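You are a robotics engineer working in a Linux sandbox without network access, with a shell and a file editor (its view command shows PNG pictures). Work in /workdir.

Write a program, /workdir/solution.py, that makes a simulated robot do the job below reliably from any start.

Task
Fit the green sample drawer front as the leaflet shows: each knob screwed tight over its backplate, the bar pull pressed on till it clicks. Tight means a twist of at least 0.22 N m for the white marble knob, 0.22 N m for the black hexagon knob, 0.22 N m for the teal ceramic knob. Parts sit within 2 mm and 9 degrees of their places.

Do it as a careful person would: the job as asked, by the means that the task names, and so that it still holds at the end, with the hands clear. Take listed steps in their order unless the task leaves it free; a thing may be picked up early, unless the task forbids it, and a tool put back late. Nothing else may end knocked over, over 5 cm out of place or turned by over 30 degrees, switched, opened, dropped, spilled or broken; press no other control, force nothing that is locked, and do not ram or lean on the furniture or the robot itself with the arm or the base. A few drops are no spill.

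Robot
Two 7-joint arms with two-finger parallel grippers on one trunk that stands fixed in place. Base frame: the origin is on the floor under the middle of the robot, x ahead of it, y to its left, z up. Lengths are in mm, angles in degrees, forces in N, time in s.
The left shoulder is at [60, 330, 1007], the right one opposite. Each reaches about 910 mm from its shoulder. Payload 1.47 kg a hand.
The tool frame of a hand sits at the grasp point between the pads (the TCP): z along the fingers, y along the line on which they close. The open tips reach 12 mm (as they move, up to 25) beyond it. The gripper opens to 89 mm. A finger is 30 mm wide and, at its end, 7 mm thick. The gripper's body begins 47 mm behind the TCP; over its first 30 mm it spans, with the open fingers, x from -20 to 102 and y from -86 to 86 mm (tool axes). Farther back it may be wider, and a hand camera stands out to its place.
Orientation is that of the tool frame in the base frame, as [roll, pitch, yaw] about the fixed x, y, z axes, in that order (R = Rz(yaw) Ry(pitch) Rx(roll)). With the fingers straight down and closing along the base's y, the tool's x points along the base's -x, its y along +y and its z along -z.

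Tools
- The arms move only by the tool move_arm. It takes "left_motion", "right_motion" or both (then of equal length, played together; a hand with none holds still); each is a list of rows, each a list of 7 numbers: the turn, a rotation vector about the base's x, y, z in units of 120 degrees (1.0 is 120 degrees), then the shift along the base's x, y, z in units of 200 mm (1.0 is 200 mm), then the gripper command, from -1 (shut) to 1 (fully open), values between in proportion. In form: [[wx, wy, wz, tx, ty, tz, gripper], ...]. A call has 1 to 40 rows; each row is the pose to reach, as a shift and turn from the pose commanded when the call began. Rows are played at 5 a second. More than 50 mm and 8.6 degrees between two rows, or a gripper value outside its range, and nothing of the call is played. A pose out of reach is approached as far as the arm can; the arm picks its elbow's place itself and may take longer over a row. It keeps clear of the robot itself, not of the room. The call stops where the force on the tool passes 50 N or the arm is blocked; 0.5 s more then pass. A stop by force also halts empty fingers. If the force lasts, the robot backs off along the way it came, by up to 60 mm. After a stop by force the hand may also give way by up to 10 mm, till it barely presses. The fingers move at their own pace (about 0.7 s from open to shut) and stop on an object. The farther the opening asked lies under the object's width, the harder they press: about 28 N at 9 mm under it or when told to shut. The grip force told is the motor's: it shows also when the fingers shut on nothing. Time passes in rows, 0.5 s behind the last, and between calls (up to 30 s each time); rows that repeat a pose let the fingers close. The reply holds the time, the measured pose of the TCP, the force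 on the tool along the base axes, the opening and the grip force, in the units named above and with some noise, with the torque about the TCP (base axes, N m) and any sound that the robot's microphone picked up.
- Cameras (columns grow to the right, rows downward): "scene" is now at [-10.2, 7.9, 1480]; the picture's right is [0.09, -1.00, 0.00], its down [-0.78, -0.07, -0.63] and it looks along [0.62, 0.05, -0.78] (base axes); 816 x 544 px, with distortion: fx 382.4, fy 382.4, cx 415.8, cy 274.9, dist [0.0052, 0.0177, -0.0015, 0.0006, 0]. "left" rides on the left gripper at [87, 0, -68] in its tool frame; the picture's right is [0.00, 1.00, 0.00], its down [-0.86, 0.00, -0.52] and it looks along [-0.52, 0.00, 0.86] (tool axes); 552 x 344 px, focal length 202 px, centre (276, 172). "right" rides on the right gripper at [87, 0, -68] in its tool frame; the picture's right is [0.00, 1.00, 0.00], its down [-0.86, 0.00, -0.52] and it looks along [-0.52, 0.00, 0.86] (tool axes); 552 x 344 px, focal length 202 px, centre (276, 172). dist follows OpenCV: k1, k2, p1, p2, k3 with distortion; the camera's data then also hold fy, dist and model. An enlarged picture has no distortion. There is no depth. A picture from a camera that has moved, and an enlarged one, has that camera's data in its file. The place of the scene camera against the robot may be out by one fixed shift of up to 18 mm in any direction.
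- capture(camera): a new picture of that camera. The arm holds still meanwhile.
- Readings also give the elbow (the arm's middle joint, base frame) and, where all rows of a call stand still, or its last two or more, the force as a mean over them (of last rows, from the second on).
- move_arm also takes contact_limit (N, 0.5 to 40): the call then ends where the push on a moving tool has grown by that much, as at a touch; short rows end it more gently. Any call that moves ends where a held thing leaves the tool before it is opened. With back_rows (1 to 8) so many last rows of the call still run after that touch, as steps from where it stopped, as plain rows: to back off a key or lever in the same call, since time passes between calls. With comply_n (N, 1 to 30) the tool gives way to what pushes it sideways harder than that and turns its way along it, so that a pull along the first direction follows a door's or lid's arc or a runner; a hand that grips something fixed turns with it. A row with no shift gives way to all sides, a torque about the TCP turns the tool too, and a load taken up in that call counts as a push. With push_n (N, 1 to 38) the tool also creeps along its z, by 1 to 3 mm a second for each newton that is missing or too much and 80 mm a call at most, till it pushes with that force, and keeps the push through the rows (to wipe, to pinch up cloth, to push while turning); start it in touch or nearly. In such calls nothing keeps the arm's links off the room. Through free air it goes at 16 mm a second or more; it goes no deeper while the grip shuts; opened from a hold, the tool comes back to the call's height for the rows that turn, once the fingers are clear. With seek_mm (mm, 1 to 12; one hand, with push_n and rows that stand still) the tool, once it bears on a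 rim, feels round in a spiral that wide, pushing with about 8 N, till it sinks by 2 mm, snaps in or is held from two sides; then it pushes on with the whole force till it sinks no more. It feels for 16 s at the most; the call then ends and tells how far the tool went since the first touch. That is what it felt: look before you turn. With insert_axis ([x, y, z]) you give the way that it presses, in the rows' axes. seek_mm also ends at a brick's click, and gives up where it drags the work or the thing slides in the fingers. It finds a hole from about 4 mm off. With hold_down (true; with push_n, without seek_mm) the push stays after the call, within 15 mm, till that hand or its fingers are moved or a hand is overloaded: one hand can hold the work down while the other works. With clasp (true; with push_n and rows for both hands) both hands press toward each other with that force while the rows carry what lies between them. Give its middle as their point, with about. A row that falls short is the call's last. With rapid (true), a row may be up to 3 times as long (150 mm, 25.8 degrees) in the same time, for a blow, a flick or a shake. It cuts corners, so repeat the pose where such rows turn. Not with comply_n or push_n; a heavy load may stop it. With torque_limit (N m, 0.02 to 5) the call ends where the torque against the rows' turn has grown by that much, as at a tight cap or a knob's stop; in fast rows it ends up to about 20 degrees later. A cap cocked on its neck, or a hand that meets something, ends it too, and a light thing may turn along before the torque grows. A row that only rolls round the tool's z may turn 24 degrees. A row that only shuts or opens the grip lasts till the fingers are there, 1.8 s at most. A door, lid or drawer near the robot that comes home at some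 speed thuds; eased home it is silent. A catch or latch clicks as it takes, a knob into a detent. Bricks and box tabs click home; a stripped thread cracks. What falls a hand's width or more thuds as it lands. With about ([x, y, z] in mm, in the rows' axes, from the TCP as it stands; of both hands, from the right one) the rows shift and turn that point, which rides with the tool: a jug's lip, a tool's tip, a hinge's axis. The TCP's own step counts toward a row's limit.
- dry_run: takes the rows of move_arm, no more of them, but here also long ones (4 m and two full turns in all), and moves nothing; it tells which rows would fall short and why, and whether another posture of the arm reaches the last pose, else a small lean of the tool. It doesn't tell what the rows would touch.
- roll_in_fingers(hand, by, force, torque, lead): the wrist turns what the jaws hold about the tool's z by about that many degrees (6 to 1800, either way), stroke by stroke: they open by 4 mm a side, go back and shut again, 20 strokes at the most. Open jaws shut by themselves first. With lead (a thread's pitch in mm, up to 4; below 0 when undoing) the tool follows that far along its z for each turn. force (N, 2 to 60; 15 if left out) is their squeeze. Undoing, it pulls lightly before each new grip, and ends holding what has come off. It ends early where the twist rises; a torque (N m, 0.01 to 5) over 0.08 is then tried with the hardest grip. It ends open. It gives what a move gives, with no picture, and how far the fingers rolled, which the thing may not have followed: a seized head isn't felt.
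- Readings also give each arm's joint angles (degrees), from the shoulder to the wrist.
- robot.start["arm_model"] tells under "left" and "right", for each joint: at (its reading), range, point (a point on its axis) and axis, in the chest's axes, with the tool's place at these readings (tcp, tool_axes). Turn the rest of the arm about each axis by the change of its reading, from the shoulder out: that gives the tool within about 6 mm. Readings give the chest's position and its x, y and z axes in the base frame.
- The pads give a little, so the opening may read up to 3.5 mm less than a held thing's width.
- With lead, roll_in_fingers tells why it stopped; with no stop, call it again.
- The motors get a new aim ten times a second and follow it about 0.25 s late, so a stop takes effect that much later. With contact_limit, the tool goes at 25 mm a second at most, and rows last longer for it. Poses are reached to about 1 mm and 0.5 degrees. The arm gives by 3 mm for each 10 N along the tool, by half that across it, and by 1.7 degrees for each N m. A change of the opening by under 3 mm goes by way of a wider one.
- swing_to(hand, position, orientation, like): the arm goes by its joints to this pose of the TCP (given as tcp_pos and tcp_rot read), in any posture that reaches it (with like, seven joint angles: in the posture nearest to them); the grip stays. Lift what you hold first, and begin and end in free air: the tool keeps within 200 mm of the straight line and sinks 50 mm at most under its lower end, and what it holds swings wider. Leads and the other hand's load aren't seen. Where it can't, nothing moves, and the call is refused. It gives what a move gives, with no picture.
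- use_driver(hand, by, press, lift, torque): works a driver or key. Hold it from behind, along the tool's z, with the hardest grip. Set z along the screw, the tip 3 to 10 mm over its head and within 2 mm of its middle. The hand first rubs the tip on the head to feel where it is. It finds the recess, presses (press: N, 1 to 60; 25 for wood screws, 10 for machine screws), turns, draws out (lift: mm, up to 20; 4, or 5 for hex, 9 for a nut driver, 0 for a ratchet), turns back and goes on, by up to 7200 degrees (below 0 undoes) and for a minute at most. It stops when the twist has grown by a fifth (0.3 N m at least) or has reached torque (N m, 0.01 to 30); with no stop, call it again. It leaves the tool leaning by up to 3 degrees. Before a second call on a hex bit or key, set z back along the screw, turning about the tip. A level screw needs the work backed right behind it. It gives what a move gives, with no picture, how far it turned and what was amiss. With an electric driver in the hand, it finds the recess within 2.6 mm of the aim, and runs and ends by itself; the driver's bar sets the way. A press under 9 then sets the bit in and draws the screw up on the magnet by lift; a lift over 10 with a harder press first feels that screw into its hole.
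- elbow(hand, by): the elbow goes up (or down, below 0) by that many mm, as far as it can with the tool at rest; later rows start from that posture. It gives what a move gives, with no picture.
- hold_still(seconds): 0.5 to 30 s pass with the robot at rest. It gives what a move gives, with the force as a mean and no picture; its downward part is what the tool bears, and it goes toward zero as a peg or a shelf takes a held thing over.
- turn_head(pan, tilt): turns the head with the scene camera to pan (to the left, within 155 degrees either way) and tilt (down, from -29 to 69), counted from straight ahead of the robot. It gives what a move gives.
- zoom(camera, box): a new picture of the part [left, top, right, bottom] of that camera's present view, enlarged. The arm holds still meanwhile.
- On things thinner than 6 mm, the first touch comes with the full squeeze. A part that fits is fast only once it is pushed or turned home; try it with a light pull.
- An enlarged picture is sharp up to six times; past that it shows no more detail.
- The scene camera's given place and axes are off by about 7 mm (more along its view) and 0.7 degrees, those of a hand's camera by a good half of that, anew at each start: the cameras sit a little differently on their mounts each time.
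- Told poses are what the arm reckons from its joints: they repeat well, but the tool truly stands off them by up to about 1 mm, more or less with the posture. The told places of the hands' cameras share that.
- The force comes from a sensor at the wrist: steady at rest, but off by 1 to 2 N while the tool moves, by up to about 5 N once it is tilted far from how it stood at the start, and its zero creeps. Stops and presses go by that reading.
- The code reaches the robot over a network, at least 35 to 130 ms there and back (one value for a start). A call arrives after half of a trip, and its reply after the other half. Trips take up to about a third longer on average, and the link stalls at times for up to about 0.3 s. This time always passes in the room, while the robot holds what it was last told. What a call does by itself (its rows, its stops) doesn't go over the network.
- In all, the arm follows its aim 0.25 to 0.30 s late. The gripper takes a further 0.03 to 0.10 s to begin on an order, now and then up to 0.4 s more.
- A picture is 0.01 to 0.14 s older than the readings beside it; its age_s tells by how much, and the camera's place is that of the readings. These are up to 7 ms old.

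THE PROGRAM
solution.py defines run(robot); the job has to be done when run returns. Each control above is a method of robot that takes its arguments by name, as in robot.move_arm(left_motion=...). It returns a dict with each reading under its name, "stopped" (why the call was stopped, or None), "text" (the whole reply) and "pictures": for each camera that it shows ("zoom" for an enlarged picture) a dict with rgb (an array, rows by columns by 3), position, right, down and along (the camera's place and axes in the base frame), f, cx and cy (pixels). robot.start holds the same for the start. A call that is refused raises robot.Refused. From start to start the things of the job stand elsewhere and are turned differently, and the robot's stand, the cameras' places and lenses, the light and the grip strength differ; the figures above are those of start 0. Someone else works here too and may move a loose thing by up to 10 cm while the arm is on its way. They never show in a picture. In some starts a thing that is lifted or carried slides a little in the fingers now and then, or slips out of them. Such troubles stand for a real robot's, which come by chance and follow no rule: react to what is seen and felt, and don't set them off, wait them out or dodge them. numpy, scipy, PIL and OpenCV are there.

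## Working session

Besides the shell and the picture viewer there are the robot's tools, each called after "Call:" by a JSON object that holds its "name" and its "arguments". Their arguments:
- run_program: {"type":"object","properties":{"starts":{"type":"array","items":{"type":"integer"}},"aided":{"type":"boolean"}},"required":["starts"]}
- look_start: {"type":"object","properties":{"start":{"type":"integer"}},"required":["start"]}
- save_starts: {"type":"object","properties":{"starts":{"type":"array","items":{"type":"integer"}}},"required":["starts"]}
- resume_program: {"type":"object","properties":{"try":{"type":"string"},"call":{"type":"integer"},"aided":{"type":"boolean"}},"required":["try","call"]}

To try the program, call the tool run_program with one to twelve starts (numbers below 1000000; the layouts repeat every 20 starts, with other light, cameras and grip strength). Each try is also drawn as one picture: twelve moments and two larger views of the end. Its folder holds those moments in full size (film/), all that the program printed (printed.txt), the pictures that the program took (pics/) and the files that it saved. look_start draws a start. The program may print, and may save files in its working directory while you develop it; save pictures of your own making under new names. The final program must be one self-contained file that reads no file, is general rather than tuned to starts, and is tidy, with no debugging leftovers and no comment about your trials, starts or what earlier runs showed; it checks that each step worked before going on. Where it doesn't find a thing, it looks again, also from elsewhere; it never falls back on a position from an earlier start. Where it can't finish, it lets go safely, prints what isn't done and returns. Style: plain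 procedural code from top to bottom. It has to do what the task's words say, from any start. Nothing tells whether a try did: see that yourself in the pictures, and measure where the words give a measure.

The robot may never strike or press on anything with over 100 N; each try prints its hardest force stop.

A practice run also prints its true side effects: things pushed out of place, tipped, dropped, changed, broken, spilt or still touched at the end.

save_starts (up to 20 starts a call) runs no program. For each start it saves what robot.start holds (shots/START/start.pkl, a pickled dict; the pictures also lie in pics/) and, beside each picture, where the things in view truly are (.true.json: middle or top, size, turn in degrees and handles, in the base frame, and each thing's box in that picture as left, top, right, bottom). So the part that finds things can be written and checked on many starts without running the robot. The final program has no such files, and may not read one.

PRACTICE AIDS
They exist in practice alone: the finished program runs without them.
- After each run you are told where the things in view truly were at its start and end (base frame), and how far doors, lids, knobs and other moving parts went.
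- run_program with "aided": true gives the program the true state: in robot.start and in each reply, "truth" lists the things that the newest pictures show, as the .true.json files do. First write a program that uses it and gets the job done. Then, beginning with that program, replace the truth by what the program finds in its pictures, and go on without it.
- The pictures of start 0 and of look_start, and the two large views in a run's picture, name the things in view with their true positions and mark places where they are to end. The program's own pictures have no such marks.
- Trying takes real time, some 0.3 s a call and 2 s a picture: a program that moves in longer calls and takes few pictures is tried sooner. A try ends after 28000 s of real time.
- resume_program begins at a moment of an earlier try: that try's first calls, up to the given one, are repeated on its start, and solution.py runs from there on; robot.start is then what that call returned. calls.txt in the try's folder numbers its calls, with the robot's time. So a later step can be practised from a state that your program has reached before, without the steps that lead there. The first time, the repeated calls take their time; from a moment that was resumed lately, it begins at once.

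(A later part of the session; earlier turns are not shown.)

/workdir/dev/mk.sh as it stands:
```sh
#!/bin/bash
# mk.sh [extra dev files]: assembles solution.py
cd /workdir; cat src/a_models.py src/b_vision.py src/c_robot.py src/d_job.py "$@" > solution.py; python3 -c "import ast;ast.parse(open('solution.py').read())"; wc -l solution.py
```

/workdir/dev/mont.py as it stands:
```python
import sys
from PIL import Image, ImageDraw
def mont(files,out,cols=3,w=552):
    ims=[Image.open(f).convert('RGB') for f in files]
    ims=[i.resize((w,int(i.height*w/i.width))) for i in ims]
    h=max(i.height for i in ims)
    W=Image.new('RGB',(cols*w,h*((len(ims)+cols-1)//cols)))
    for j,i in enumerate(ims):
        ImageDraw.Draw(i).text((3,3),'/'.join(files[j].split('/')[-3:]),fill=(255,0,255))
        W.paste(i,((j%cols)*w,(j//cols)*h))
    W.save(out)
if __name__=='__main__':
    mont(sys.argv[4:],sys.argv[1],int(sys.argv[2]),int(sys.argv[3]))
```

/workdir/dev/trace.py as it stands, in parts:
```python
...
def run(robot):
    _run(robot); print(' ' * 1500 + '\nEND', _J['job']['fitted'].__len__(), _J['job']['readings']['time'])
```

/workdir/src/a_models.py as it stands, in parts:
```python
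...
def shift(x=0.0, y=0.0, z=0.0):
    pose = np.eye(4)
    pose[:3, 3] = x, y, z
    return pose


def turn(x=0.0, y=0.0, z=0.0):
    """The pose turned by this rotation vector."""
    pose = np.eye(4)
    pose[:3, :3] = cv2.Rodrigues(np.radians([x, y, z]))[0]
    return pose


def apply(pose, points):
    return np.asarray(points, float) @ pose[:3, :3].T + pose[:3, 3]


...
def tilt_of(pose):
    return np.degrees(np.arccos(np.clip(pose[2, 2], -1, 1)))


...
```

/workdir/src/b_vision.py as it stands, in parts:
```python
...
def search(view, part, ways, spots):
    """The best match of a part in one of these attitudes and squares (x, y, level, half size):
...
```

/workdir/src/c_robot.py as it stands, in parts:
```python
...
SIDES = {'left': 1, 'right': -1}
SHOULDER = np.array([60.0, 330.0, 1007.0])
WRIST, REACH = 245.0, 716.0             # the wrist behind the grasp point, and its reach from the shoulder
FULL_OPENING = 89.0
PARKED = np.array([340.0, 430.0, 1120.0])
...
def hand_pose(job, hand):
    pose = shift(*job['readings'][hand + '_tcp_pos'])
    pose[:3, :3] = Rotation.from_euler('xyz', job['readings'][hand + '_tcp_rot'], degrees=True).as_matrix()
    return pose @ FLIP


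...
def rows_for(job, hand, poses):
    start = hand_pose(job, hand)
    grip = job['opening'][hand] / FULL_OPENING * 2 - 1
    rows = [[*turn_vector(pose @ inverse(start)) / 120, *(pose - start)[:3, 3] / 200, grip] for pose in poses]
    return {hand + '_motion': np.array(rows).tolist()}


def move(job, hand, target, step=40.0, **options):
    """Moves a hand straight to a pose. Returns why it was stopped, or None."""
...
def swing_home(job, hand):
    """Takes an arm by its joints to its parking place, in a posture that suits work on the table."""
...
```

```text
truly, at the end (base frame, mm): round brass backplate middle [599.0, 66.0, 766.0], turned -90.0 degrees; stepped nickel backplate middle [599.0, -49.0, 766.0], turned -90.0 degrees; copper octagon backplate middle [599.0, -164.0, 766.0], turned -90.0 degrees; white marble knob middle [599.0, 66.0, 784.0], turned 83.0 degrees; black hexagon knob middle [599.0, -49.0, 785.0], turned 148.0 degrees; teal ceramic knob middle [598.0, -164.0, 785.0], turned -2.0 degrees; brass bar pull middle [518.0, -49.0, 781.0], turned 90.0 degrees
 rose to the torque asked for [597.9, -165.1, 806.4] None
[ 807  0.0] in_seat teal c True 0.71 off [-0.1  0.1  0.5] tilt 0.2 yaw 0.0; err [ 0.4 -0.7 -0. ] tilt 0.2/0 yaw 0.0
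Fitted: teal ceramic knob
[ 810  0.8] look_at bar pu right 0.92 [ 476.6 -339.8  738.8] err [-0.2 -0.7 -1.2] tilt 0.7/0 yaw -0.4
[ 810  0.1] make_plan right seats=True lean 0 w 14 cost 3.0 place [517.5 -50.8 809.7] yaw 90 tilt 0
[ 818  0.1] take True open 14.0
[ 825  0.1] look_in_hand True 0.76 [ -1.9  -0.2 -47.2] err [-0.6 -0.8 -0.2] tilt 0.2/1 yaw -0.2
   ! move_arm stopped in row 11 (right hand): the force on the tool changed by as mu snap {'contact_limit': 6}
[ 830  0.1] insert True foot 0.6 open 14.0
   ! move_arm  None {'push_n': 15}
   ! move_arm  None {'push_n': 25}
   ! move_arm  None {'push_n': 25}
   ! move_arm  None {'push_n': 25}
[ 870  0.1] press_home True
[ 871  0.4] in_seat bar pu True 0.96 off [ 0.1 -0.4  0.6] tilt 2.0 yaw -0.2; err [-0.3 -2.7  0.1] tilt 2.0/0 yaw -0.2
Fitted: bar pull
                                                                                                                                                                                                                                                                                                                                                                                                                                                                                                                                                                                                                                                                                                                                                                                                                                                                                                                                                                                                                                                                                                                                                                                                                                                                                                                                                                                                                                                                                                                                                            
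END 7 877.3

start 17: the program ran to its end; ended at 692 s after 424 calls; force stops 0; side effects: none; picture: runs/012_start17/film.png
truly, at the start (base frame, mm): round brass backplate middle [712.0, 355.0, 757.0], turned -91.0 degrees; stepped nickel backplate middle [710.0, 498.0, 757.0], turned -89.0 degrees; copper octagon backplate middle [710.0, 425.0, 757.0], turned -90.0 degrees; white marble knob middle [692.0, -268.0, 755.0], turned -90.0 degrees; black hexagon knob middle [747.0, -293.0, 756.0], turned 101.0 degrees; teal ceramic knob middle [678.0, -189.0, 756.0], turned -105.0 degrees; brass bar pull middle [621.0, -209.0, 756.0], turned -85.0 degrees; sample drawer front middle [665.0, 100.0, 761.0], turned -90.0 degrees
truly, at the end (base frame, mm): round brass backplate middle [698.0, 213.0, 766.0], turned -90.0 degrees; stepped nickel backplate middle [698.0, 99.0, 766.0], turned -90.0 degrees; copper octagon backplate middle [427.0, 332.0, 742.0], turned -84.0 degrees; white marble knob middle [692.0, -268.0, 755.0], turned -90.0 degrees; black hexagon knob middle [747.0, -293.0, 756.0], turned 101.0 degrees; teal ceramic knob middle [678.0, -189.0, 756.0], turned -105.0 degrees; brass bar pull middle [621.0, -209.0, 756.0], turned -85.0 degrees
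 [ 748 -293  740] t1 | tea [ 679 -189  740] t1 | bar [ 621 -209  741] t1
[ 588  0.3] look_at copper left 0.93 [513.4 384.  739.1] err [ 0.3  1.  -1. ] tilt 0.8/0 yaw -0.0
[ 588  1.2] make_plan NONE
   ! move_arm  None {'push_n': 5}
[ 602  0.4] drag_clear 
[ 606  5.0] survey 0.85 lf [869.  27.] -6 rack True cop [486 333 741] t2 | whi [ 694 -267  740] t1 | bla [ 748 -293  740] t1 | tea [ 679 -189  740] t1 | bar [ 621 -209  741] t1
[ 617  0.3] look_at copper left 0.88 [485.6 332.4 738.8] err [ 0.6  0.4 -1.3] tilt 0.9/0 yaw -0.1
[ 617  1.6] make_plan NONE
   ! move_arm  None {'push_n': 5}
[ 632  0.4] drag_clear 
[ 636  3.4] survey 0.85 lf [869.  27.] -6 rack True whi [ 694 -267  740] t1 | bla [ 748 -293  740] t1 | tea [ 679 -189  740] t1 | bar [ 621 -209  741] t1
[ 686  1.3] sweep copper octagon backplate [0. 0. 0.]
Stopped: the copper octagon backplate is nowhere to be seen
Not done: copper octagon backplate, white marble knob, black hexagon knob, teal ceramic knob, bar pull
                                                                                                                                                                                                                                                                                                                                                                                                                                                                                                                                                                                                                                                                                                                                                                                                                                                                                                                                                                                                                                                                                                                                                                                                                                                                                                                                                                                                                                                                     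                                                                                       
END 2 691.9

start 18: the program ran to its end; ended at 941 s after 308 calls; force stops 0; side effects: none; picture: runs/012_start18/film.png
truly, at the start (base frame, mm): round brass backplate middle [660.0, 303.0, 757.0], turned -90.0 degrees; stepped nickel backplate middle [664.0, 447.0, 757.0], turned -89.0 degrees; copper octagon backplate middle [660.0, 375.0, 757.0], turned -90.0 degrees; white marble knob middle [650.0, -285.0, 755.0], turned -104.0 degrees; black hexagon knob middle [765.0, -332.0, 756.0], turned 109.0 degrees; teal ceramic knob middle [716.0, -247.0, 756.0], turned -23.0 degrees; brass bar pull middle [485.0, -255.0, 756.0], turned -76.0 degrees; sample drawer front middle [615.0, 50.0, 761.0], turned -90.0 degrees
truly, at the end (base frame, mm): round brass backplate middle [649.0, 165.0, 766.0], turned -91.0 degrees; stepped nickel backplate middle [649.0, 50.0, 766.0], turned -90.0 degrees; copper octagon backplate middle [649.0, -65.0, 766.0], turned -90.0 degrees; white marble knob middle [649.0, 165.0, 784.0], turned -92.0 degrees; black hexagon knob middle [649.0, 50.0, 785.0], turned 89.0 degrees; teal ceramic knob middle [649.0, -65.0, 785.0], turned -20.0 degrees; brass bar pull middle [568.0, 50.0, 781.0], turned -90.0 degrees
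  roll 840.0 None [648.8, -66.1, 809.2] None
   roll 486.0 the twist at the wrist rose to the torque asked for [649.1, -65.6, 807.1] None
[ 866  0.1] in_seat teal c True 0.77 off [0.7 0.  0.9] tilt 0.5 yaw 0.0; err [1.4 0.1 0.3] tilt 0.5/0 yaw 0.0
Fitted: teal ceramic knob
[ 869  1.0] look_at bar pu right 0.91 [ 486.2 -254.9  738.8] err [ 1.3  0.3 -1.2] tilt 0.7/0 yaw 0.3
[ 869  0.1] make_plan right seats=True lean 0 w 14 cost 2.6 place [568.6  50.  809.6] yaw 90 tilt 0
[ 880  0.1] take True open 13.9
[ 886  0.0] look_in_hand True 0.75 [  0.4  -0.2 -45. ] err [ 0.7  0.6 -0.4] tilt 2.5/1 yaw 0.2
   ! move_arm  snap {'contact_limit': 6}
[ 891  0.1] insert True foot 0.3 open 13.9
   ! move_arm  None {'push_n': 15}
   ! move_arm  None {'push_n': 25}
   ! move_arm  None {'push_n': 25}
   ! move_arm  None {'push_n': 25}
[ 933  0.1] press_home True
[ 935  0.4] in_seat bar pu True 0.96 off [-0.   0.3  0.9] tilt 1.6 yaw 0.1; err [ 0.8 -0.   0.3] tilt 1.6/0 yaw 0.1
Fitted: bar pull
                                                                                                                                                                                                                                                                                                                                                                                                                                                                                                                                                                                                                                                                                                                                                                                                                                                                                                                                                                                                                                                                                                                                                                                                                                                                                                                                                                                                                                                                     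                                                                                       
END 7 941.3
```

```bash
cd /workdir; sed -i "s/' ' \* 1500/' ' * 2500/" dev/trace.py; grep -n -A12 "Fitted: copper\|in_seat copper True" runs/012_start2/detail.txt | cut -c1-220 | head -20; echo; sed -n '/look_at steppe/,$p' runs/012_start11/detail.txt | cut -c1-230 | grep -v "^refused" | head -90; grep -c refused runs/012_start11/detail.txt
```

```text
162:[ 268  0.1] in_seat copper True 0.96 off [-0.3  0.  -0.7] tilt 0.1 yaw -0.1; err [-0.7 -0.8 -1. ] tilt 0.1/0 yaw -0.2
163-      . 270.1 move r {'right_motion': 7} pos [715.8, -293.0, 834.8] rot [180.0, -0.1, -0.3] F [-0.1, 0.3, 0.0] open 88.8  
164-      . 270.9 move r {'right_motion': 1} pos [714.6, -293.0, 835.8] rot [179.9, 0.4, 0.4] F [0.0, -0.3, -0.1] open 88.8  
165-[ 271  1.2] look_at white  None 0.15 [ 835.9 -292.9  739.9] err [ 0.5 -1.7 -0.1] tilt 1.6/0 yaw 0.0
166-      . 273.6 move r {'right_motion': 4} pos [715.7, -292.3, 889.9] rot [179.9, 0.3, 0.3] F [0.0, -0.1, -0.2] open 88.8  
167-      . 277.4 move r {'right_motion': 12} pos [340.6, -429.8, 1119.8] rot [179.8, 0.0, -0.2] F [0.1, -0.2, 0.0] open 88.8  
168-      . 279.1 move r {'right_motion': 1} pos [339.4, -429.9, 1119.8] rot [179.8, 0.0, -0.2] F [0.0, 0.0, -0.1] open 88.8  
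169-[ 279 10.8] survey 0.86 lf [862.  95.] 19 rack True whi [702  52 774] t67 | bla [ 655 -350  740] t1 | tea [ 817 -169  740] t1 | bar [ 578 -288  741] t1
170-      . 291.6 move l {'left_motion': 3} pos [340.0, 429.5, 1119.0] rot [179.8, -0.1, 0.1] F [-0.3, 0.1, -0.7] open 88.8  
171-      . 295.5 move l {'left_motion': 15} pos [687.8, 47.8, 859.7] rot [-179.9, 0.1, -30.0] F [-0.5, 0.2, -0.8] open 88.8  
172-      . 296.3 move l {'left_motion': 1} pos [688.3, 47.9, 860.1] rot [-179.9, 0.0, -30.0] F [-0.6, 0.1, -0.5] open 88.8  
173-[ 296  3.7] look_at white  None 0.43 [701.8  52.3 774. ] err [-146.7  338.6   24.5] tilt 67.3/0 yaw 0.0
174-      . 301.2 move l {'left_motion': 2} pos [688.3, 47.2, 890.4] rot [-179.9, -0.1, -30.0] F [-0.4, 0.1, -0.8] open 88.8  

[ 195  0.8] look_at steppe left 0.92 [711.4 400.6 754.5] err [-0.6 -0.4 -0.5] tilt 0.3/0 yaw -0.6
[ 195  0.1] make_plan left seats=True lean 0 w 40 cost 4.0 place [691.4  -0.8 788.7] yaw -0 tilt 0
      . 198.1 move l {'left_motion': 3} pos [709.4, 401.7, 844.6] rot [-180.0, -0.2, 0.1] F [0.1, 0.2, -0.2] open 54.0  
      . 199.8 move l {'left_motion': 1} pos [705.8, 400.7, 810.7] rot [180.0, 0.0, 2.3] F [0.1, 0.0, -0.3] open 54.0  
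      . 201.3 move l {'left_motion': 1} pos [704.5, 400.2, 788.8] rot [-179.4, 0.5, 2.3] F [0.3, 0.1, -0.1] open 54.0  
      . 202.5 move l {'left_motion': 3, 'contact_limit': 5} pos [706.1, 400.2, 780.2] rot [-180.0, -0.1, 2.3] F [0.3, 0.3, 0.1] open 54.0  
      . 203.9 move l {'left_motion': 3} pos [705.7, 400.5, 779.1] rot [-180.0, 0.0, 2.3] F [0.3, 0.4, -0.4] open 40.0  
[ 204  0.1] take True open 40.0
      . 205.0 move l {'left_motion': 2} pos [705.7, 400.3, 811.2] rot [-180.0, 0.0, 2.3] F [0.4, -0.2, -1.0] open 40.0  
      . 210.2 move l {'left_motion': 23} pos [691.8, -1.2, 812.7] rot [-179.9, 0.1, 0.0] F [0.1, 0.1, -0.8] open 40.0  
      . 211.0 move l {'left_motion': 1} pos [692.1, -0.0, 811.0] rot [179.5, -0.3, -0.5] F [0.0, -0.5, -0.9] open 40.0  
[ 211  0.1] look_in_hand True 0.96 [  5.6   0.1 -23.9] err [-1.2 -0.2  0.1] tilt 0.2/0 yaw -0.6
      . 211.8 move l {'left_motion': 1} pos [691.7, -0.8, 806.9] rot [179.6, -0.3, -0.1] F [0.2, 0.2, -0.9] open 40.0  
      . 215.4 move l {'left_motion': 15, 'contact_limit': 6} pos [691.0, -0.7, 790.3] rot [179.6, -0.2, -0.1] F [0.2, 0.1, -0.8] open 40.0 stopped in row 15 (left hand): the force on the tool changed by as muc 
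      . 216.4 move l {'left_motion': 2} pos [691.1, -0.8, 811.0] rot [179.6, -0.2, -0.1] F [0.0, 0.0, -1.3] open 40.0  
[ 216  0.1] look_in_hand True 0.96 [  5.9   0.  -24. ] err [-0.9  0.1 -0. ] tilt 0.3/0 yaw -0.1
      . 217.5 move l {'left_motion': 1} pos [691.6, -1.0, 808.5] rot [-179.9, -0.3, -0.1] F [0.1, -0.1, -0.9] open 40.0  
      . 221.2 move l {'left_motion': 16, 'contact_limit': 6} pos [691.2, -0.8, 790.2] rot [-179.9, -0.2, -0.1] F [-0.2, 0.2, -0.9] open 40.0 stopped in row 16 (left hand): the force on the tool changed by as muc 
      . 238.6 move l {'left_motion': 5, 'push_n': 8, 'seek_mm': 4} pos [689.2, -1.6, 788.7] rot [179.9, -1.2, -0.5] F [2.6, 0.3, 5.0] open 40.0  
   ! move_arm  None {'push_n': 8, 'seek_mm': 4}
[ 239  0.2] insert True foot 0.7 open 40.0
      . 240.4 move l {'left_motion': 3} pos [689.2, -1.6, 788.7] rot [179.9, -1.1, -0.5] F [0.1, 0.4, -0.1] open 54.0  
      . 241.8 move l {'left_motion': 4} pos [686.0, -1.9, 836.6] rot [179.9, -0.6, -0.5] F [0.2, 0.1, -0.6] open 54.0  
      . 243.1 move l {'left_motion': 3} pos [686.0, -2.0, 836.8] rot [179.9, -0.6, -0.5] F [0.2, 0.3, -0.4] open 88.8  
[ 243  0.3] in_seat steppe False 0.93 off [-2.  -0.8 -0.5] tilt 0.4 yaw -0.5; err [-1.6 -0.7 -0.4] tilt 0.4/0 yaw -0.6
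      . 245.3 move l {'left_motion': 6} pos [673.9, -9.9, 846.4] rot [179.8, -0.6, 34.2] F [0.2, 0.4, -0.1] open 88.8  
      . 246.2 move l {'left_motion': 1} pos [673.6, -11.0, 847.0] rot [179.4, -0.3, 34.6] F [0.2, 0.2, -0.1] open 88.8  
[ 246  0.3] in_seat steppe False 0.91 off [-2.2 -0.8 -0.9] tilt 0.7 yaw -0.6; err [-1.8 -0.7 -0.8] tilt 0.7/0 yaw -0.7
      . 249.6 move l {'left_motion': 11} pos [673.5, 7.1, 846.6] rot [-179.7, -0.4, -35.6] F [0.3, -0.2, -0.5] open 88.8  
      . 250.4 move l {'left_motion': 1} pos [673.5, 7.0, 846.6] rot [-179.7, -0.4, -35.6] F [-0.1, 0.2, -0.1] open 88.8  
[ 250  0.3] in_seat steppe False 0.89 off [-2.  -0.6 -1.1] tilt 1.1 yaw -0.3; err [-1.6 -0.5 -1. ] tilt 1.1/0 yaw -0.4
      . 252.0 move l {'left_motion': 3} pos [673.0, 6.6, 889.3] rot [-179.7, -0.4, -35.6] F [0.3, -0.1, -0.2] open 88.8  
      . 255.9 move l {'left_motion': 15} pos [340.2, 430.2, 1121.0] rot [180.0, -0.3, 0.2] F [0.1, -0.4, -0.2] open 88.8  
      . 256.8 move l {'left_motion': 1} pos [340.6, 428.9, 1119.6] rot [-179.9, 0.2, 0.2] F [0.1, 0.3, 0.0] open 88.8  
      . 258.6 move r {'right_motion': 3} pos [340.8, -430.1, 1120.0] rot [-179.9, 0.0, 0.2] F [0.0, -0.1, 0.6] open 88.8  
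      . 263.1 move r {'right_motion': 15} pos [661.1, -22.7, 853.6] rot [179.8, -0.1, 30.0] F [-0.1, -0.2, 0.3] open 88.8  
      . 264.8 move r {'right_motion': 1} pos [660.9, -20.8, 851.3] rot [-179.9, 0.0, 30.1] F [-0.3, 0.1, 0.6] open 88.8  
[ 265  0.6] look_at steppe right 0.91 [695.2  -0.7 763.2] err [-1.7  0.3 -0.8] tilt 0.6/0 yaw -0.4
[ 265  1.2] make_plan NONE
      . 267.9 move r {'right_motion': 3} pos [660.2, -20.4, 889.3] rot [-179.9, -0.1, 30.1] F [-0.5, -0.3, 0.5] open 88.8  
      . 272.3 move r {'right_motion': 15} pos [341.1, -429.3, 1120.1] rot [-179.9, 0.2, 0.1] F [-0.6, 0.1, 0.5] open 88.8  
      . 273.9 move r {'right_motion': 1} pos [339.2, -430.4, 1120.0] rot [-179.9, 0.2, 0.1] F [-0.1, -0.3, 0.8] open 88.8  
0
```

```bash
cd /workdir && cat dev/kin.py | head -30; cat > dev/x1.py <<'EOF'

def run(robot):
    np.set_printoptions(precision=1, suppress=True, linewidth=200)
    job = dict(robot=robot, readings=dict(robot.start), opening=dict.fromkeys(SIDES, FULL_OPENING), held={})
    for hand in SIDES: swing_home(job, hand)
    print(robot.start['arm_model']['left'])
    for hand in SIDES:
        s = SIDES[hand]
        for y, z, yaw in ((0, 830, 0), (0, 830, -60), (0, 830, 50), (0, 830, -130), (0, 880, 0), (-100, 830, 0), (115, 830, 0)):
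            x0 = 60 + np.sqrt(700**2 - (330 - y)**2 - (z + 245 - 1007)**2)
            move(job, hand, shift(x0 - 60, s * y, 900) @ turn(z=s * yaw))
            move(job, hand, shift(x0, s * y, z) @ turn(z=s * yaw))
            out = []
            for dx in (6, 10, 13, 16, 19, 23, 30):
                t = shift(x0 + dx, s * y, z) @ turn(z=s * yaw)
                dr = robot.dry_run(**rows_for(job, hand, [t]))['text']
                move(job, hand, t)
                p = hand_pose(job, hand)
                d = lambda q: np.linalg.norm(apply(q, (0, 0, WRIST)) - SHOULDER * (1, s, 1))
                out.append('%.0f:%.1f e%.1f t%.1f j4 %.1f %s' % (d(t), d(p), np.linalg.norm((p - t)[:3, 3]), tilt_of(p), job['readings'][hand + '_joint angles'][3], 'X' if 'fall short' in dr else ''))
            print(hand, y, z, yaw, ' | '.join(out), job['readings'][hand + '_joint angles'])
        print(dr)
        move(job, hand, shift(*PARKED * (1, s, 1)))
    print(' ' * 2500)
EOF
dev/mk.sh dev/x1.py
```

```text
import numpy as np, pickle
from scipy.spatial.transform import Rotation as Rot
from scipy.optimize import least_squares
def fk(m,q):
    R=np.eye(3);t=np.zeros(3);pts=[]
    for a,p,q0,qi in zip(m['axis'],m['point'],m['at'],q):
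        a=np.array(a);a=a/np.linalg.norm(a);p=np.array(p)
        pts.append(R@p+t)
        Ri=Rot.from_rotvec(a*np.radians(qi-q0)).as_matrix()
        t=t+R@(p-Ri@p);R=R@Ri
    return R@np.array(m['tcp'])+t+[0,0,1007], R@np.array(m['tool_axes']).T, np.array(pts)+[0,0,1007]
def ik(m,p,R,q0):
    def f(q):
        P,Q,_=fk(m,q)
        return np.r_[P-p,Rot.from_matrix(Q@R.T).as_rotvec()*300,(q-q0)*0.002]
    rg=np.array(m['range'])
    r=least_squares(f,q0,bounds=(rg[:,0],rg[:,1]))
    return r.x,np.linalg.norm(r.fun[:6])
def down(yaw): return Rot.from_euler('xyz',[180,0,yaw],degrees=True).as_matrix()
if __name__=='__main__':
    s=pickle.load(open('/workdir/shots/0/start.pkl','rb'))
    np.set_printoptions(precision=1,suppress=True)
    for h,sg in(('left',1),('right',-1)):
        m=s['arm_model'][h]
        print(h,fk(m,[0,0,0,90,0,90,0]))
        for z in (780,800,850,900):
          for r in (650,700,710,720,730):
            q,e=ik(m,np.array([60+r,330*sg,z]),down(0),np.array([0,30,0,120,0,90,0.]))
            print(z,r,q,round(e,1))
1402 solution.py
```

Call:
{"name": "run_program", "arguments": {"starts": [16]}}

```text
start 16: the program ran to its end; ended at 195 s after 230 calls; force stops 0; side effects: none; picture: runs/013_start16/film.png
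truly, at the start (base frame, mm): round brass backplate middle [610.0, 203.0, 757.0], turned -90.0 degrees; stepped nickel backplate middle [610.0, 347.0, 757.0], turned -90.0 degrees; copper octagon backplate middle [610.0, 275.0, 757.0], turned -90.0 degrees; white marble knob middle [560.0, -331.0, 755.0], turned 103.0 degrees; black hexagon knob middle [732.0, -389.0, 756.0], turned -159.0 degrees; teal ceramic knob middle [683.0, -314.0, 756.0], turned 25.0 degrees; brass bar pull middle [477.0, -339.0, 756.0], turned -56.0 degrees; sample drawer front middle [565.0, -50.0, 761.0], turned -90.0 degrees
truly, at the end (base frame, mm): round brass backplate middle [610.0, 203.0, 757.0], turned -90.0 degrees; stepped nickel backplate middle [610.0, 347.0, 757.0], turned -90.0 degrees; copper octagon backplate middle [610.0, 275.0, 757.0], turned -90.0 degrees; white marble knob middle [560.0, -331.0, 755.0], turned 103.0 degrees; black hexagon knob middle [732.0, -389.0, 756.0], turned -159.0 degrees; teal ceramic knob middle [683.0, -314.0, 756.0], turned 25.0 degrees; brass bar pull middle [477.0, -339.0, 756.0], turned -56.0 degrees
```

```bash
cd /workdir && cut -c1-1500 runs/013_start16/printed.txt | grep -v '^ *$'
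```

```text
{'at': [49.32, -9.57, -20.37, 116.71, -3.44, 72.32, -149.77], 'range': [[-175.0, 175.0], [-116.0, 118.0], [-175.0, 175.0], [-3.0, 181.0], [-175.0, 175.0], [-95.0, 178.0], [-175.0, 175.0]], 'point': [[60.0, 330.0, 0.0], [60.0, 330.0, 0.0], [28.2, 366.9, 288.9], [73.7, 342.0, 297.1], [378.2, 169.8, 266.7], [378.2, 169.8, 266.7], [443.8, 131.4, 169.6]], 'axis': [[0.0, 0.0, -1.0], [0.7583, 0.6519, 0.0], [0.1084, -0.1261, -0.9861], [0.4872, 0.8714, -0.0579], [-0.8228, 0.4802, 0.304], [0.5039, 0.8638, -0.0007], [0.0007, 0.0004, 1.0]], 'slides': [False, False, False, False, False, False, False], 'tcp': [443.7, 131.4, 19.8], 'tool_axes': [[-1.0, 0.0005, 0.0007], [0.0005, 1.0, -0.0004], [-0.0007, -0.0004, -1.0]]}
left 0 830 0 705:706.4 e1.5 t0.3 j4 49.3  | 709:708.6 e1.0 t0.1 j4 47.6  | 711:710.8 e0.8 t0.1 j4 45.8  | 714:713.0 e0.7 t0.1 j4 43.6  | 717:715.9 e0.5 t0.1 j4 40.6  | 720:723.3 e1.4 t0.4 j4 27.8  | 726:723.9 e1.8 t0.2 j4 19.9  [23.7, 75.9, 21.0, 19.9, -20.4, 85.2, 30.6]
left 0 830 -60 705:704.2 e1.1 t0.4 j4 50.6  | 709:708.3 e1.1 t0.1 j4 47.3  | 711:712.7 e1.1 t0.1 j4 43.8  | 714:713.4 e1.6 t0.2 j4 43.1  | 717:716.5 e0.4 t0.4 j4 39.7  | 720:720.5 e1.7 t0.1 j4 34.2  | 726:724.3 e3.1 t0.2 j4 22.1  [27.2, 74.2, 0.4, 22.1, -0.2, 83.5, -33.0]
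left 0 830 50 705:705.1 e1.1 t0.2 j4 50.5  | 709:709.7 e0.7 t0.1 j4 46.8  | 711:710.5 e0.8 t0.4 j4 46.1  | 714:714.2 e0.5 t0.1 j4 42.6  | 717:717.4 e0.7 t0.1 j4 39.1  | 720:720.2 e0.3 t0.0 j4 35.6  | 726:723.3 e2.4 t0.4 j4 29.0  [29.4, 70.4, -8.7, 29.0, 8.4, 80.5, 74.9]
left 0 830 -130 705:704.3 e1.7 t0.1 j4 50.7  | 709:708.9 e0.3 t0.1 j4 47.5  | 711:711.9 e0.8 t0.2 j4 44.8  | 714:714.5 e1.0 t0.2 j4 42.2  | 717:716.9 e0.8 t0.1 j4 39.3  | 720:720.6 e1.0 t0.2 j4 34.1  | 726:724.3 e1.1 t0.4 j4 24.2  [23.4, 73.6, 18.0, 24.2, -17.6, 83.1, -99.2]
left 0 880 0 705:705.6 e0.6 t0.1 j4 49.8  | 709:706.5 e0.9 t0.5 j4 49.0  | 711:711.2 e0.3 t0.1 j4 45.1  | 714:714.0 e0.6 t0.1 j4 42.5  | 717:717.4 e1.0 t0.4 j4 38.2  | 720:719.5 e0.5 t0.1 j4 35.3  | 726:723.1 e4.0 t0.1 j4 20.9 X [27.7, 70.3, -0.6, 20.9, 0.7, 88.9, 27.1]
left -100 830 0 705:704.2 e0.5 t0.1 j4 51.4  | 708:708.6 e0.5 t0.1 j4 48.4  | 710:709.0 e0.3 t0.4 j4 47.9  | 713:712.7 e0.5 t0.1 j4 44.7  | 715:714.7 e1.3 t0.1 j4 42.4  | 718:718.0 e0.9 t0.1 j4 38.9  | 724:724.1 e0.2 t0.2 j4 24.8  [36.4, 72.6, 0.8, 24.8, -0.6, 82.7, 36.7]
left 115 830 0 706:705.7 e0.7 t0.1 j4 50.7  | 709:707.6 e1.2 t0.2 j4 49.0  | 712:713.8 e0.5 t0.3 j4 43.4  | 715:714.4 e0.2 t0.2 j4 42.7  | 718:719.5 e0.8 t0.3 j4 36.9  | 722:720.5 e0.6 t0.2 j4 35.3  | 728:724.0 e3.7 t0.2 j4 25.1 X [17.6, 72.5, -1.3, 25.1, 1.3, 82.2, 16.9]
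left hand would fall short: row 1 (row 1: the arm is stretched; short by 5.0 mm and 0.0 degrees; no clear posture reaches the last pose from here; it does with the tool turned by [0.0, -15.0, 0.0] degrees about the base axes)
right 0 830 0 705:704.7 e1.1 t0.0 j4 51.2  | 709:709.2 e0.8 t0.0 j4 47.8  | 711:711.1 e1.0 t0.0 j4 46.1  | 714:714.5 e1.1 t0.0 j4 43.2  | 717:715.8 e0.8 t0.1 j4 41.4  | 720:720.3 e0.9 t0.0 j4 36.0  | 726:723.8 e2.2 t0.2 j4 19.6  [26.6, 75.4, 3.8, 19.6, -3.7, 84.9, 27.9]
right 0 830 -60 705:705.9 e0.2 t0.1 j4 50.3  | 709:709.7 e1.1 t0.1 j4 47.0  | 711:711.9 e0.8 t0.1 j4 45.4  | 714:712.4 e0.8 t0.3 j4 45.0  | 717:717.5 e0.3 t0.2 j4 39.3  | 720:719.0 e0.4 t0.4 j4 37.4  | 726:723.1 e1.9 t0.4 j4 30.2  [27.5, 69.8, -1.8, 30.2, 2.0, 79.7, -33.6]
right 0 830 50 705:703.1 e2.1 t0.1 j4 51.8  | 709:709.4 e1.7 t0.2 j4 47.3  | 711:712.6 e1.3 t0.4 j4 44.5  | 714:713.5 e0.9 t0.1 j4 43.4  | 717:716.0 e0.4 t0.2 j4 41.0  | 720:721.4 e1.2 t0.4 j4 33.6  | 726:724.0 e2.0 t0.2 j4 26.9  [30.0, 71.8, -12.0, 26.9, 11.4, 81.7, 74.4]
right 0 830 -130 705:704.4 e1.0 t0.1 j4 51.1  | 709:708.8 e0.6 t0.1 j4 47.7  | 711:711.7 e1.1 t0.1 j4 45.1  | 714:715.2 e1.5 t0.4 j4 41.7  | 717:716.2 e0.8 t0.4 j4 40.8  | 720:720.0 e1.1 t0.1 j4 35.6  | 726:724.2 e2.4 t0.2 j4 24.2  [24.4, 73.2, 12.6, 24.2, -12.2, 82.9, -100.2]
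right 0 880 0 705:704.6 e0.6 t0.3 j4 50.5  | 709:706.7 e0.4 t0.5 j4 48.8  | 711:712.4 e1.0 t0.2 j4 43.7  | 714:714.7 e0.8 t0.3 j4 41.5  | 717:716.4 e0.5 t0.2 j4 39.9  | 720:719.2 e0.8 t0.2 j4 35.4  | 726:723.0 e3.7 t0.1 j4 19.4  [30.3, 71.7, -18.8, 19.4, 17.8, 89.7, 24.3]
right -100 830 0 705:704.9 e1.4 t0.1 j4 50.6  | 708:706.7 e1.1 t0.3 j4 49.7  | 710:711.0 e1.1 t0.2 j4 45.9  | 713:713.2 e0.4 t0.2 j4 43.8  | 715:714.4 e0.9 t0.3 j4 42.9  | 718:718.4 e0.9 t0.0 j4 38.0  | 724:723.7 e1.6 t0.1 j4 26.5  [40.0, 72.3, -14.7, 26.5, 14.1, 82.2, 33.3]
right 115 830 0 706:705.7 e1.0 t0.1 j4 49.9  | 709:709.1 e0.6 t0.2 j4 47.6  | 712:711.8 e0.7 t0.4 j4 45.1  | 715:715.3 e0.6 t0.2 j4 41.6  | 718:717.8 e0.4 t0.2 j4 39.0  | 722:723.5 e0.6 t0.6 j4 28.0  | 728:723.8 e2.2 t0.7 j4 20.5  [20.6, 75.5, -19.2, 20.5, 18.5, 84.5, 13.8]
every row is in reach
```

```bash
cd /workdir && python3 - <<'EOF'
import glob,re
for f in sorted(glob.glob('runs/012_start*/detail.txt')):
    L=open(f).read().split('\n'); name=''
    for i,l in enumerate(L):
        m=re.search(r'look_at (\w+)',l)
        if m: name=m.group(1)
        m=re.search(r'look_in_hand (\w+) (\S+) \[(.*?)\] err \[(.*?)\] tilt (\S+)',l)
        if m: held=[float(x) for x in m.group(3).split()]; err=m.group(4); tl=m.group(5)
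        m=re.search(r"motion': (\d+), 'contact_limit': 6\} pos \[(.*?)\] .* F \[(.*?)\] open \S+ (stopped in row (\d+))?",l)
        if m and name in('round','steppe','copper'):
            z=float(m.group(2).split(',')[2]); print(f[9:16],name,m.group(1),m.group(5),'foot %.1f'%(z+held[2]-764),'xy',m.group(2).rsplit(',',1)[0],held[:2],'F',m.group(3),'err',err,tl,'SEEK' if 'seek' in L[i+1] else '')
EOF
```

```text
start1/ round 15 15 foot -0.4 xy 648.1, 114.0 [-0.0, -0.9] F -0.1, 0.1, 0.6 err  0.1 -1.5 -1.3 0.4/0 
start1/ steppe 15 15 foot 2.6 xy 648.4, -0.4 [-0.1, -0.8] F -0.8, 0.0, -0.3 err -0.6 -1.2 -0.4 0.3/0 
start1/ steppe 16 16 foot 1.9 xy 648.2, -0.5 [0.2, -1.1] F -0.7, -0.3, -0.1 err -0.1 -0.8 -0.8 0.2/0 SEEK
start1/ copper 15 15 foot 1.4 xy 649.0, -113.9 [-0.8, -0.4] F 0.0, 0.2, -0.7 err -0.5 -0.3 -1.1 0.5/0 
start11 round 15 15 foot 1.9 xy 697.4, 114.8 [-0.1, -0.2] F -0.2, 0.1, -0.9 err -0.6 -0.2 -0.3 0.3/0 
start11 steppe 15 15 foot 2.4 xy 691.0, -0.7 [5.6, 0.1] F 0.2, 0.1, -0.8 err -1.2 -0.2  0.1 0.2/0 
start11 steppe 16 16 foot 2.2 xy 691.2, -0.8 [5.9, 0.0] F -0.2, 0.2, -0.9 err -0.9  0.1 -0.  0.3/0 SEEK
start12 round 15 15 foot 2.6 xy 598.6, 264.5 [-0.3, 0.7] F -0.5, -0.2, 0.4 err -0.2  0.8 -0.9 0.9/1 
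start12 round 16 15 foot 2.0 xy 598.5, 264.5 [-0.3, 0.5] F -0.6, -0.3, -0.7 err  0.1  1.1 -0.7 0.2/0 SEEK
start12 steppe 15 15 foot 0.6 xy 597.3, 149.0 [0.3, 0.7] F -0.1, 0.2, 0.9 err -0.1 -0.1 -0.5 0.6/1 
start12 copper 15 15 foot 2.3 xy 597.3, 34.2 [0.7, 0.7] F -0.8, -0.2, 0.2 err -0.4  0.8 -0.8 0.8/1 
start12 copper 15 15 foot 1.7 xy 597.4, 34.2 [0.7, 0.9] F -0.5, -0.2, -0.6 err -0.3  0.3 -0.9 0.1/0 SEEK
start12 copper 15 14 foot 2.6 xy 597.6, 33.4 [-1.3, 0.5] F -1.3, -0.4, 0.1 err -0.6  0.8 -0.3 1.0/1 
start12 copper 15 14 foot 2.6 xy 597.8, 34.6 [-1.1, 0.5] F -1.1, -0.9, 0.2 err -0.7  0.5 -0.8 0.1/0 SEEK
start12 copper 15 15 foot 2.5 xy 597.9, 34.2 [-1.0, 0.6] F -1.6, -1.0, 0.2 err -0.5  1.1 -1.3 0.2/0 
start12 copper 15 14 foot 3.5 xy 598.6, 34.4 [-0.6, 0.5] F -0.8, -1.0, 0.6 err -0.4  0.5 -0.9 0.2/0 SEEK
start12 copper 15 14 foot 3.7 xy 598.3, 34.4 [-0.2, 0.6] F -1.1, -1.0, 0.4 err -0.8  0.8 -0.4 0.1/0 
start12 copper 15 14 foot 3.9 xy 598.3, 34.0 [0.0, 0.5] F -1.0, -1.0, 0.2 err -0.7  0.4 -0.7 0.5/1 SEEK
start12 copper 16 15 foot 3.5 xy 597.6, 34.0 [-0.5, 0.7] F -1.6, -1.1, -0.2 err -0.5  1.2 -0.9 0.6/1 
start12 copper 15 14 foot 3.7 xy 598.6, 34.7 [-0.3, 0.4] F -0.8, -1.2, 0.3 err -0.   1.  -0.8 0.4/1 SEEK
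start14 round 16 16 foot 1.7 xy 648.4, 164.4 [0.3, -0.5] F -0.5, 0.1, -0.3 err  0.3 -0.9 -1.  0.6/1 
start14 round 15 15 foot 2.5 xy 648.8, 164.2 [0.5, -0.4] F -0.6, 0.0, 0.5 err -0.4 -0.3 -0.9 0.2/0 SEEK
start14 steppe 15 15 foot 2.5 xy 648.1, 49.3 [-0.1, -0.7] F -0.5, 0.3, 0.6 err -0.2 -1.1 -0.9 0.5/0 
start14 steppe 15 15 foot 2.0 xy 648.0, 49.8 [0.1, -1.1] F -0.9, -0.1, 0.1 err  0.5 -0.6 -0.8 0.0/0 SEEK
start14 steppe 15 14 foot 3.0 xy 647.9, 48.5 [0.2, -0.7] F -0.6, 0.3, 0.1 err -0.1 -0.5 -1.  0.7/1 
start14 steppe 15 14 foot 2.9 xy 648.4, 49.3 [-0.2, -1.3] F -0.9, -0.1, 0.2 err -0.3 -1.3 -0.9 0.2/0 SEEK
start14 copper 15 15 foot 2.1 xy 647.8, -65.3 [-0.7, -0.8] F -0.8, 0.4, 0.4 err -0.7 -0.6 -1.3 4.2/4 
start14 copper 15 15 foot 1.2 xy 647.9, -65.3 [-0.7, -0.8] F 0.1, 0.1, -0.5 err -0.5 -1.1 -1.3 0.3/0 
start16 round 15 14 foot 3.0 xy 598.9, 65.1 [0.3, -0.6] F -0.8, 0.0, -0.1 err  0.3 -1.1 -0.4 0.9/1 
start16 round 15 15 foot 1.4 xy 598.9, 65.1 [0.2, -0.6] F -1.9, 0.4, -1.5 err -0.2 -1.3 -1.  0.4/1 
start16 steppe 15 15 foot 2.2 xy 598.6, -50.4 [0.1, -0.8] F -0.6, 0.3, -0.1 err -0.1 -1.4 -0.6 1.2/1 
start16 steppe 15 15 foot 0.7 xy 598.5, -50.0 [-0.1, -0.8] F -0.4, -0.2, 0.3 err  0.3 -1.4 -0.7 0.3/0 
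start16 copper 15 14 foot 3.2 xy 599.3, -165.6 [-1.0, -0.4] F -0.2, -0.1, 0.3 err -0.8 -1.5 -1.  0.5/0 
start16 copper 15 15 foot 1.5 xy 598.2, -165.5 [-0.8, -0.4] F 0.1, 0.0, -0.3 err -0.5 -0.9 -1.  0.1/0 
start17 round 15 15 foot 1.6 xy 697.3, 215.4 [0.6, 1.0] F -0.4, -0.1, -0.2 err  0.5  1.  -0.8 0.9/1 
start17 round 15 15 foot 2.3 xy 698.0, 214.4 [0.4, 0.8] F -0.3, 0.0, 0.3 err -0.3  0.6 -1.4 0.2/0 SEEK
start17 round 15 7 foot 14.6 xy 700.3, 213.9 [-0.6, 0.8] F 0.0, -0.1, 0.3 err -0.4  0.6 -1.1 0.8/1 
start17 round 14 14 foot 2.5 xy 698.1, 214.7 [-0.3, 0.5] F -0.7, -0.4, -0.3 err -0.6  0.8 -1.3 0.3/0 SEEK
start17 round 16 15 foot 3.2 xy 698.9, 214.4 [-0.5, 1.1] F -1.0, -0.3, -0.4 err -0.   0.3 -1.1 0.7/0 
start17 round 15 14 foot 3.1 xy 698.5, 214.5 [-0.3, 0.7] F -0.5, -0.4, -0.2 err -0.4  0.1 -1.3 0.5/0 SEEK
start17 round 15 14 foot 2.9 xy 698.6, 213.8 [-0.7, 1.0] F -0.7, -0.2, -0.1 err -0.1  1.1 -1.4 0.3/0 
start17 round 14 14 foot 2.5 xy 698.1, 214.8 [-0.3, 0.8] F -0.9, -0.4, -0.1 err  0.5  1.2 -1.2 0.3/0 SEEK
start17 round 15 14 foot 2.7 xy 698.7, 214.9 [-0.7, 0.6] F -1.1, -0.3, -0.6 err -0.1  0.6 -1.  0.7/0 
start17 round 15 14 foot 2.3 xy 698.7, 214.3 [-0.9, 0.6] F -0.9, -0.2, -0.1 err  0.1  0.6 -1.1 0.4/1 SEEK
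start17 round 15 14 foot 3.8 xy 699.3, 213.9 [-0.5, 0.8] F -0.3, -0.2, 0.0 err -0.3  0.5 -0.5 0.8/1 
start17 round 14 13 foot 3.2 xy 699.6, 214.9 [-0.8, 0.8] F -0.6, -0.2, 0.0 err  0.1  0.5 -1.3 0.3/0 SEEK
start17 steppe 16 None foot -0.6 xy 699.1, 99.1 [-0.9, 0.8] F -2.2, 0.4, 3.8 err  0.4  0.6 -0.8 0.4/0 
start18 round 15 15 foot 0.4 xy 648.7, 163.6 [-0.2, 1.2] F 0.6, 0.0, 0.0 err  0.3 -0.2 -0.3 0.2/0 
start18 steppe 15 15 foot 2.1 xy 649.2, 49.1 [-0.4, 0.6] F 0.0, 0.2, -1.2 err  0.7  0.5 -0.5 0.4/0 
start18 steppe 15 None foot -0.5 xy 649.3, 49.4 [-0.2, 0.3] F -1.3, 0.6, 4.2 err 0.9 0.5 0.1 0.4/1 
start18 copper 15 None foot -0.3 xy 649.8, -66.0 [-0.4, 0.6] F -1.3, 0.6, 3.0 err  1.   0.2 -0.4 0.5/1 
start2/ round 15 15 foot 0.8 xy 699.1, 163.2 [-0.7, -0.3] F -0.3, 0.5, -0.1 err -0.  -0.5  0.4 0.4/1 
start2/ steppe 16 16 foot 3.2 xy 698.2, 48.7 [0.1, -0.6] F -0.9, 0.5, -0.9 err -0.7 -1.6  0.1 0.6/0 
start2/ steppe 15 15 foot 2.8 xy 698.6, 48.6 [0.0, -1.0] F -1.0, 0.3, -0.6 err -0.5 -0.8 -0.4 0.2/0 SEEK
start2/ copper 15 15 foot 2.8 xy 698.8, -66.5 [-0.2, -0.1] F -0.6, 0.0, -0.1 err -0.4 -0.9 -0.8 0.6/0 
start2/ copper 14 None foot 1.3 xy 698.5, -65.6 [-0.1, -0.6] F -2.4, -1.1, 4.3 err -0.6 -0.6 -0.8 0.2/0 
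start4/ round 15 15 foot 2.4 xy 648.9, 215.7 [-0.8, 0.2] F -0.7, -0.3, -0.1 err -0.9  1.8 -0.9 0.2/0 
start4/ round 15 15 foot 2.9 xy 649.0, 216.3 [-0.7, -0.1] F -1.0, -0.4, -0.1 err -0.6  2.4 -1.1 1.2/1 SEEK
start4/ steppe 15 15 foot 2.6 xy 648.7, 100.3 [-0.7, -0.5] F 0.1, -0.2, 0.4 err  0.5  1.9 -0.6 0.9/1 
start4/ steppe 15 15 foot 2.9 xy 649.1, 99.3 [-0.5, -1.1] F -1.0, -0.3, -0.2 err -0.6  2.  -0.1 0.2/0 SEEK
start4/ steppe 15 14 foot 3.2 xy 648.7, 99.3 [-0.6, -0.8] F -0.9, -0.5, -0.2 err -0.1  1.9 -0.3 0.4/0 SEEK
start4/ steppe 15 7 foot 13.6 xy 649.2, 99.7 [0.1, 0.7] F -0.5, -0.1, -1.0 err  0.1  1.2 -0.5 0.4/0 
start4/ steppe 15 7 foot 12.7 xy 648.9, 100.0 [-0.0, 0.6] F -0.3, -0.1, -1.2 err -0.   1.7 -0.8 0.1/0 SEEK
start4/ copper 16 16 foot 0.9 xy 648.2, -14.8 [-0.2, 0.7] F 0.0, -0.7, 0.2 err -0.7  1.4 -1.4 0.6/1 
start5/ round 15 14 foot 2.0 xy 596.7, 164.0 [0.5, -0.2] F -0.4, 0.1, 0.0 err -1.9 -0.8 -1.2 0.4/0 
start5/ round 15 14 foot 2.5 xy 597.1, 164.4 [0.6, -0.1] F -0.4, 0.0, 0.5 err -1.4  0.  -0.9 0.4/1 SEEK
start5/ round 15 14 foot 2.4 xy 596.4, 164.2 [0.1, -0.4] F -0.8, 0.2, 0.1 err -1.5 -0.2 -1.3 0.2/0 
start5/ round 15 14 foot 2.6 xy 596.6, 164.2 [-0.1, -0.2] F -0.6, -0.1, 0.0 err -1.8 -0.2 -1.4 0.2/0 SEEK
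start5/ steppe 15 14 foot 2.3 xy 598.3, 49.0 [-0.9, -0.2] F -1.0, -0.3, 0.1 err -1.3 -0.  -0.7 0.3/0 
start5/ steppe 15 15 foot 1.9 xy 598.1, 49.2 [-1.3, -0.5] F -0.3, -0.5, 0.0 err -1.7 -1.1 -1.2 0.1/0 SEEK
start5/ steppe 15 14 foot 3.1 xy 597.6, 49.5 [-1.3, -0.7] F -0.9, 0.0, 0.2 err -1.8 -0.4 -1.4 0.2/0 
start5/ steppe 15 14 foot 3.7 xy 598.5, 49.4 [-1.0, -0.3] F 0.1, -0.1, 0.2 err -1.7 -0.7 -1.1 0.5/1 SEEK
start5/ copper 15 15 foot -0.3 xy 597.6, -66.0 [-0.0, -0.0] F -0.3, -0.1, 0.7 err -2.2 -0.1 -1.2 1.1/1 
start7/ round 15 15 foot 2.5 xy 649.4, 163.1 [-0.4, -0.5] F -0.6, 0.5, 0.6 err -0.5 -0.4 -1.1 0.1/0 
start7/ round 15 15 foot 1.9 xy 648.6, 164.3 [-0.3, -0.6] F -0.5, 0.3, -0.5 err -0.3 -0.9 -0.6 0.1/0 SEEK
start7/ steppe 15 15 foot -0.3 xy 648.5, 50.0 [-0.1, -1.1] F -0.1, 0.3, 0.6 err -0.5 -1.6 -0.5 0.4/0 
start7/ copper 15 15 foot 3.6 xy 647.5, -66.6 [0.3, -1.1] F 0.3, -0.1, 0.9 err -0.7 -1.5 -0.5 0.8/1 
start7/ copper 15 15 foot 1.1 xy 647.9, -65.3 [-0.0, -1.2] F 0.1, 0.2, -0.4 err -0.8 -1.4 -0.9 0.2/0 
start9/ round 14 14 foot 1.4 xy 649.1, 214.5 [0.1, 0.3] F -0.1, 0.0, 0.3 err  0.8  0.2 -1.1 1.0/1 
start9/ steppe 15 15 foot 2.4 xy 649.6, 99.9 [0.0, 0.2] F -0.7, -0.2, -0.1 err  0.9  0.5 -0.8 0.5/0 
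start9/ steppe 15 15 foot 1.6 xy 649.5, 100.3 [0.1, 0.0] F -0.1, 0.1, -0.8 err  0.8 -0.1 -0.7 0.3/1 SEEK
start9/ copper 16 16 foot 1.3 xy 649.6, -15.3 [0.3, 0.2] F -0.3, -0.2, 0.5 err  0.7  0.3 -0.8 0.8/1 
```

```bash
cd /workdir && ls runs/012_start11/pics/*zoom.png | tail -14 | tr '\n' ' '; python3 dev/mont.py /tmp/a.png 3 480 $(ls runs/012_start11/pics/*zoom.png | tail -6)
```

```text
runs/012_start11/pics/111_zoom.png runs/012_start11/pics/127_zoom.png runs/012_start11/pics/128_zoom.png runs/012_start11/pics/129_zoom.png runs/012_start11/pics/134_zoom.png runs/012_start11/pics/145_zoom.png runs/012_start11/pics/153_zoom.png runs/012_start11/pics/156_zoom.png runs/012_start11/pics/168_zoom.png runs/012_start11/pics/172_zoom.png runs/012_start11/pics/180_zoom.png runs/012_start11/pics/183_zoom.png runs/012_start11/pics/186_zoom.png runs/012_start11/pics/194_zoom.png 
```

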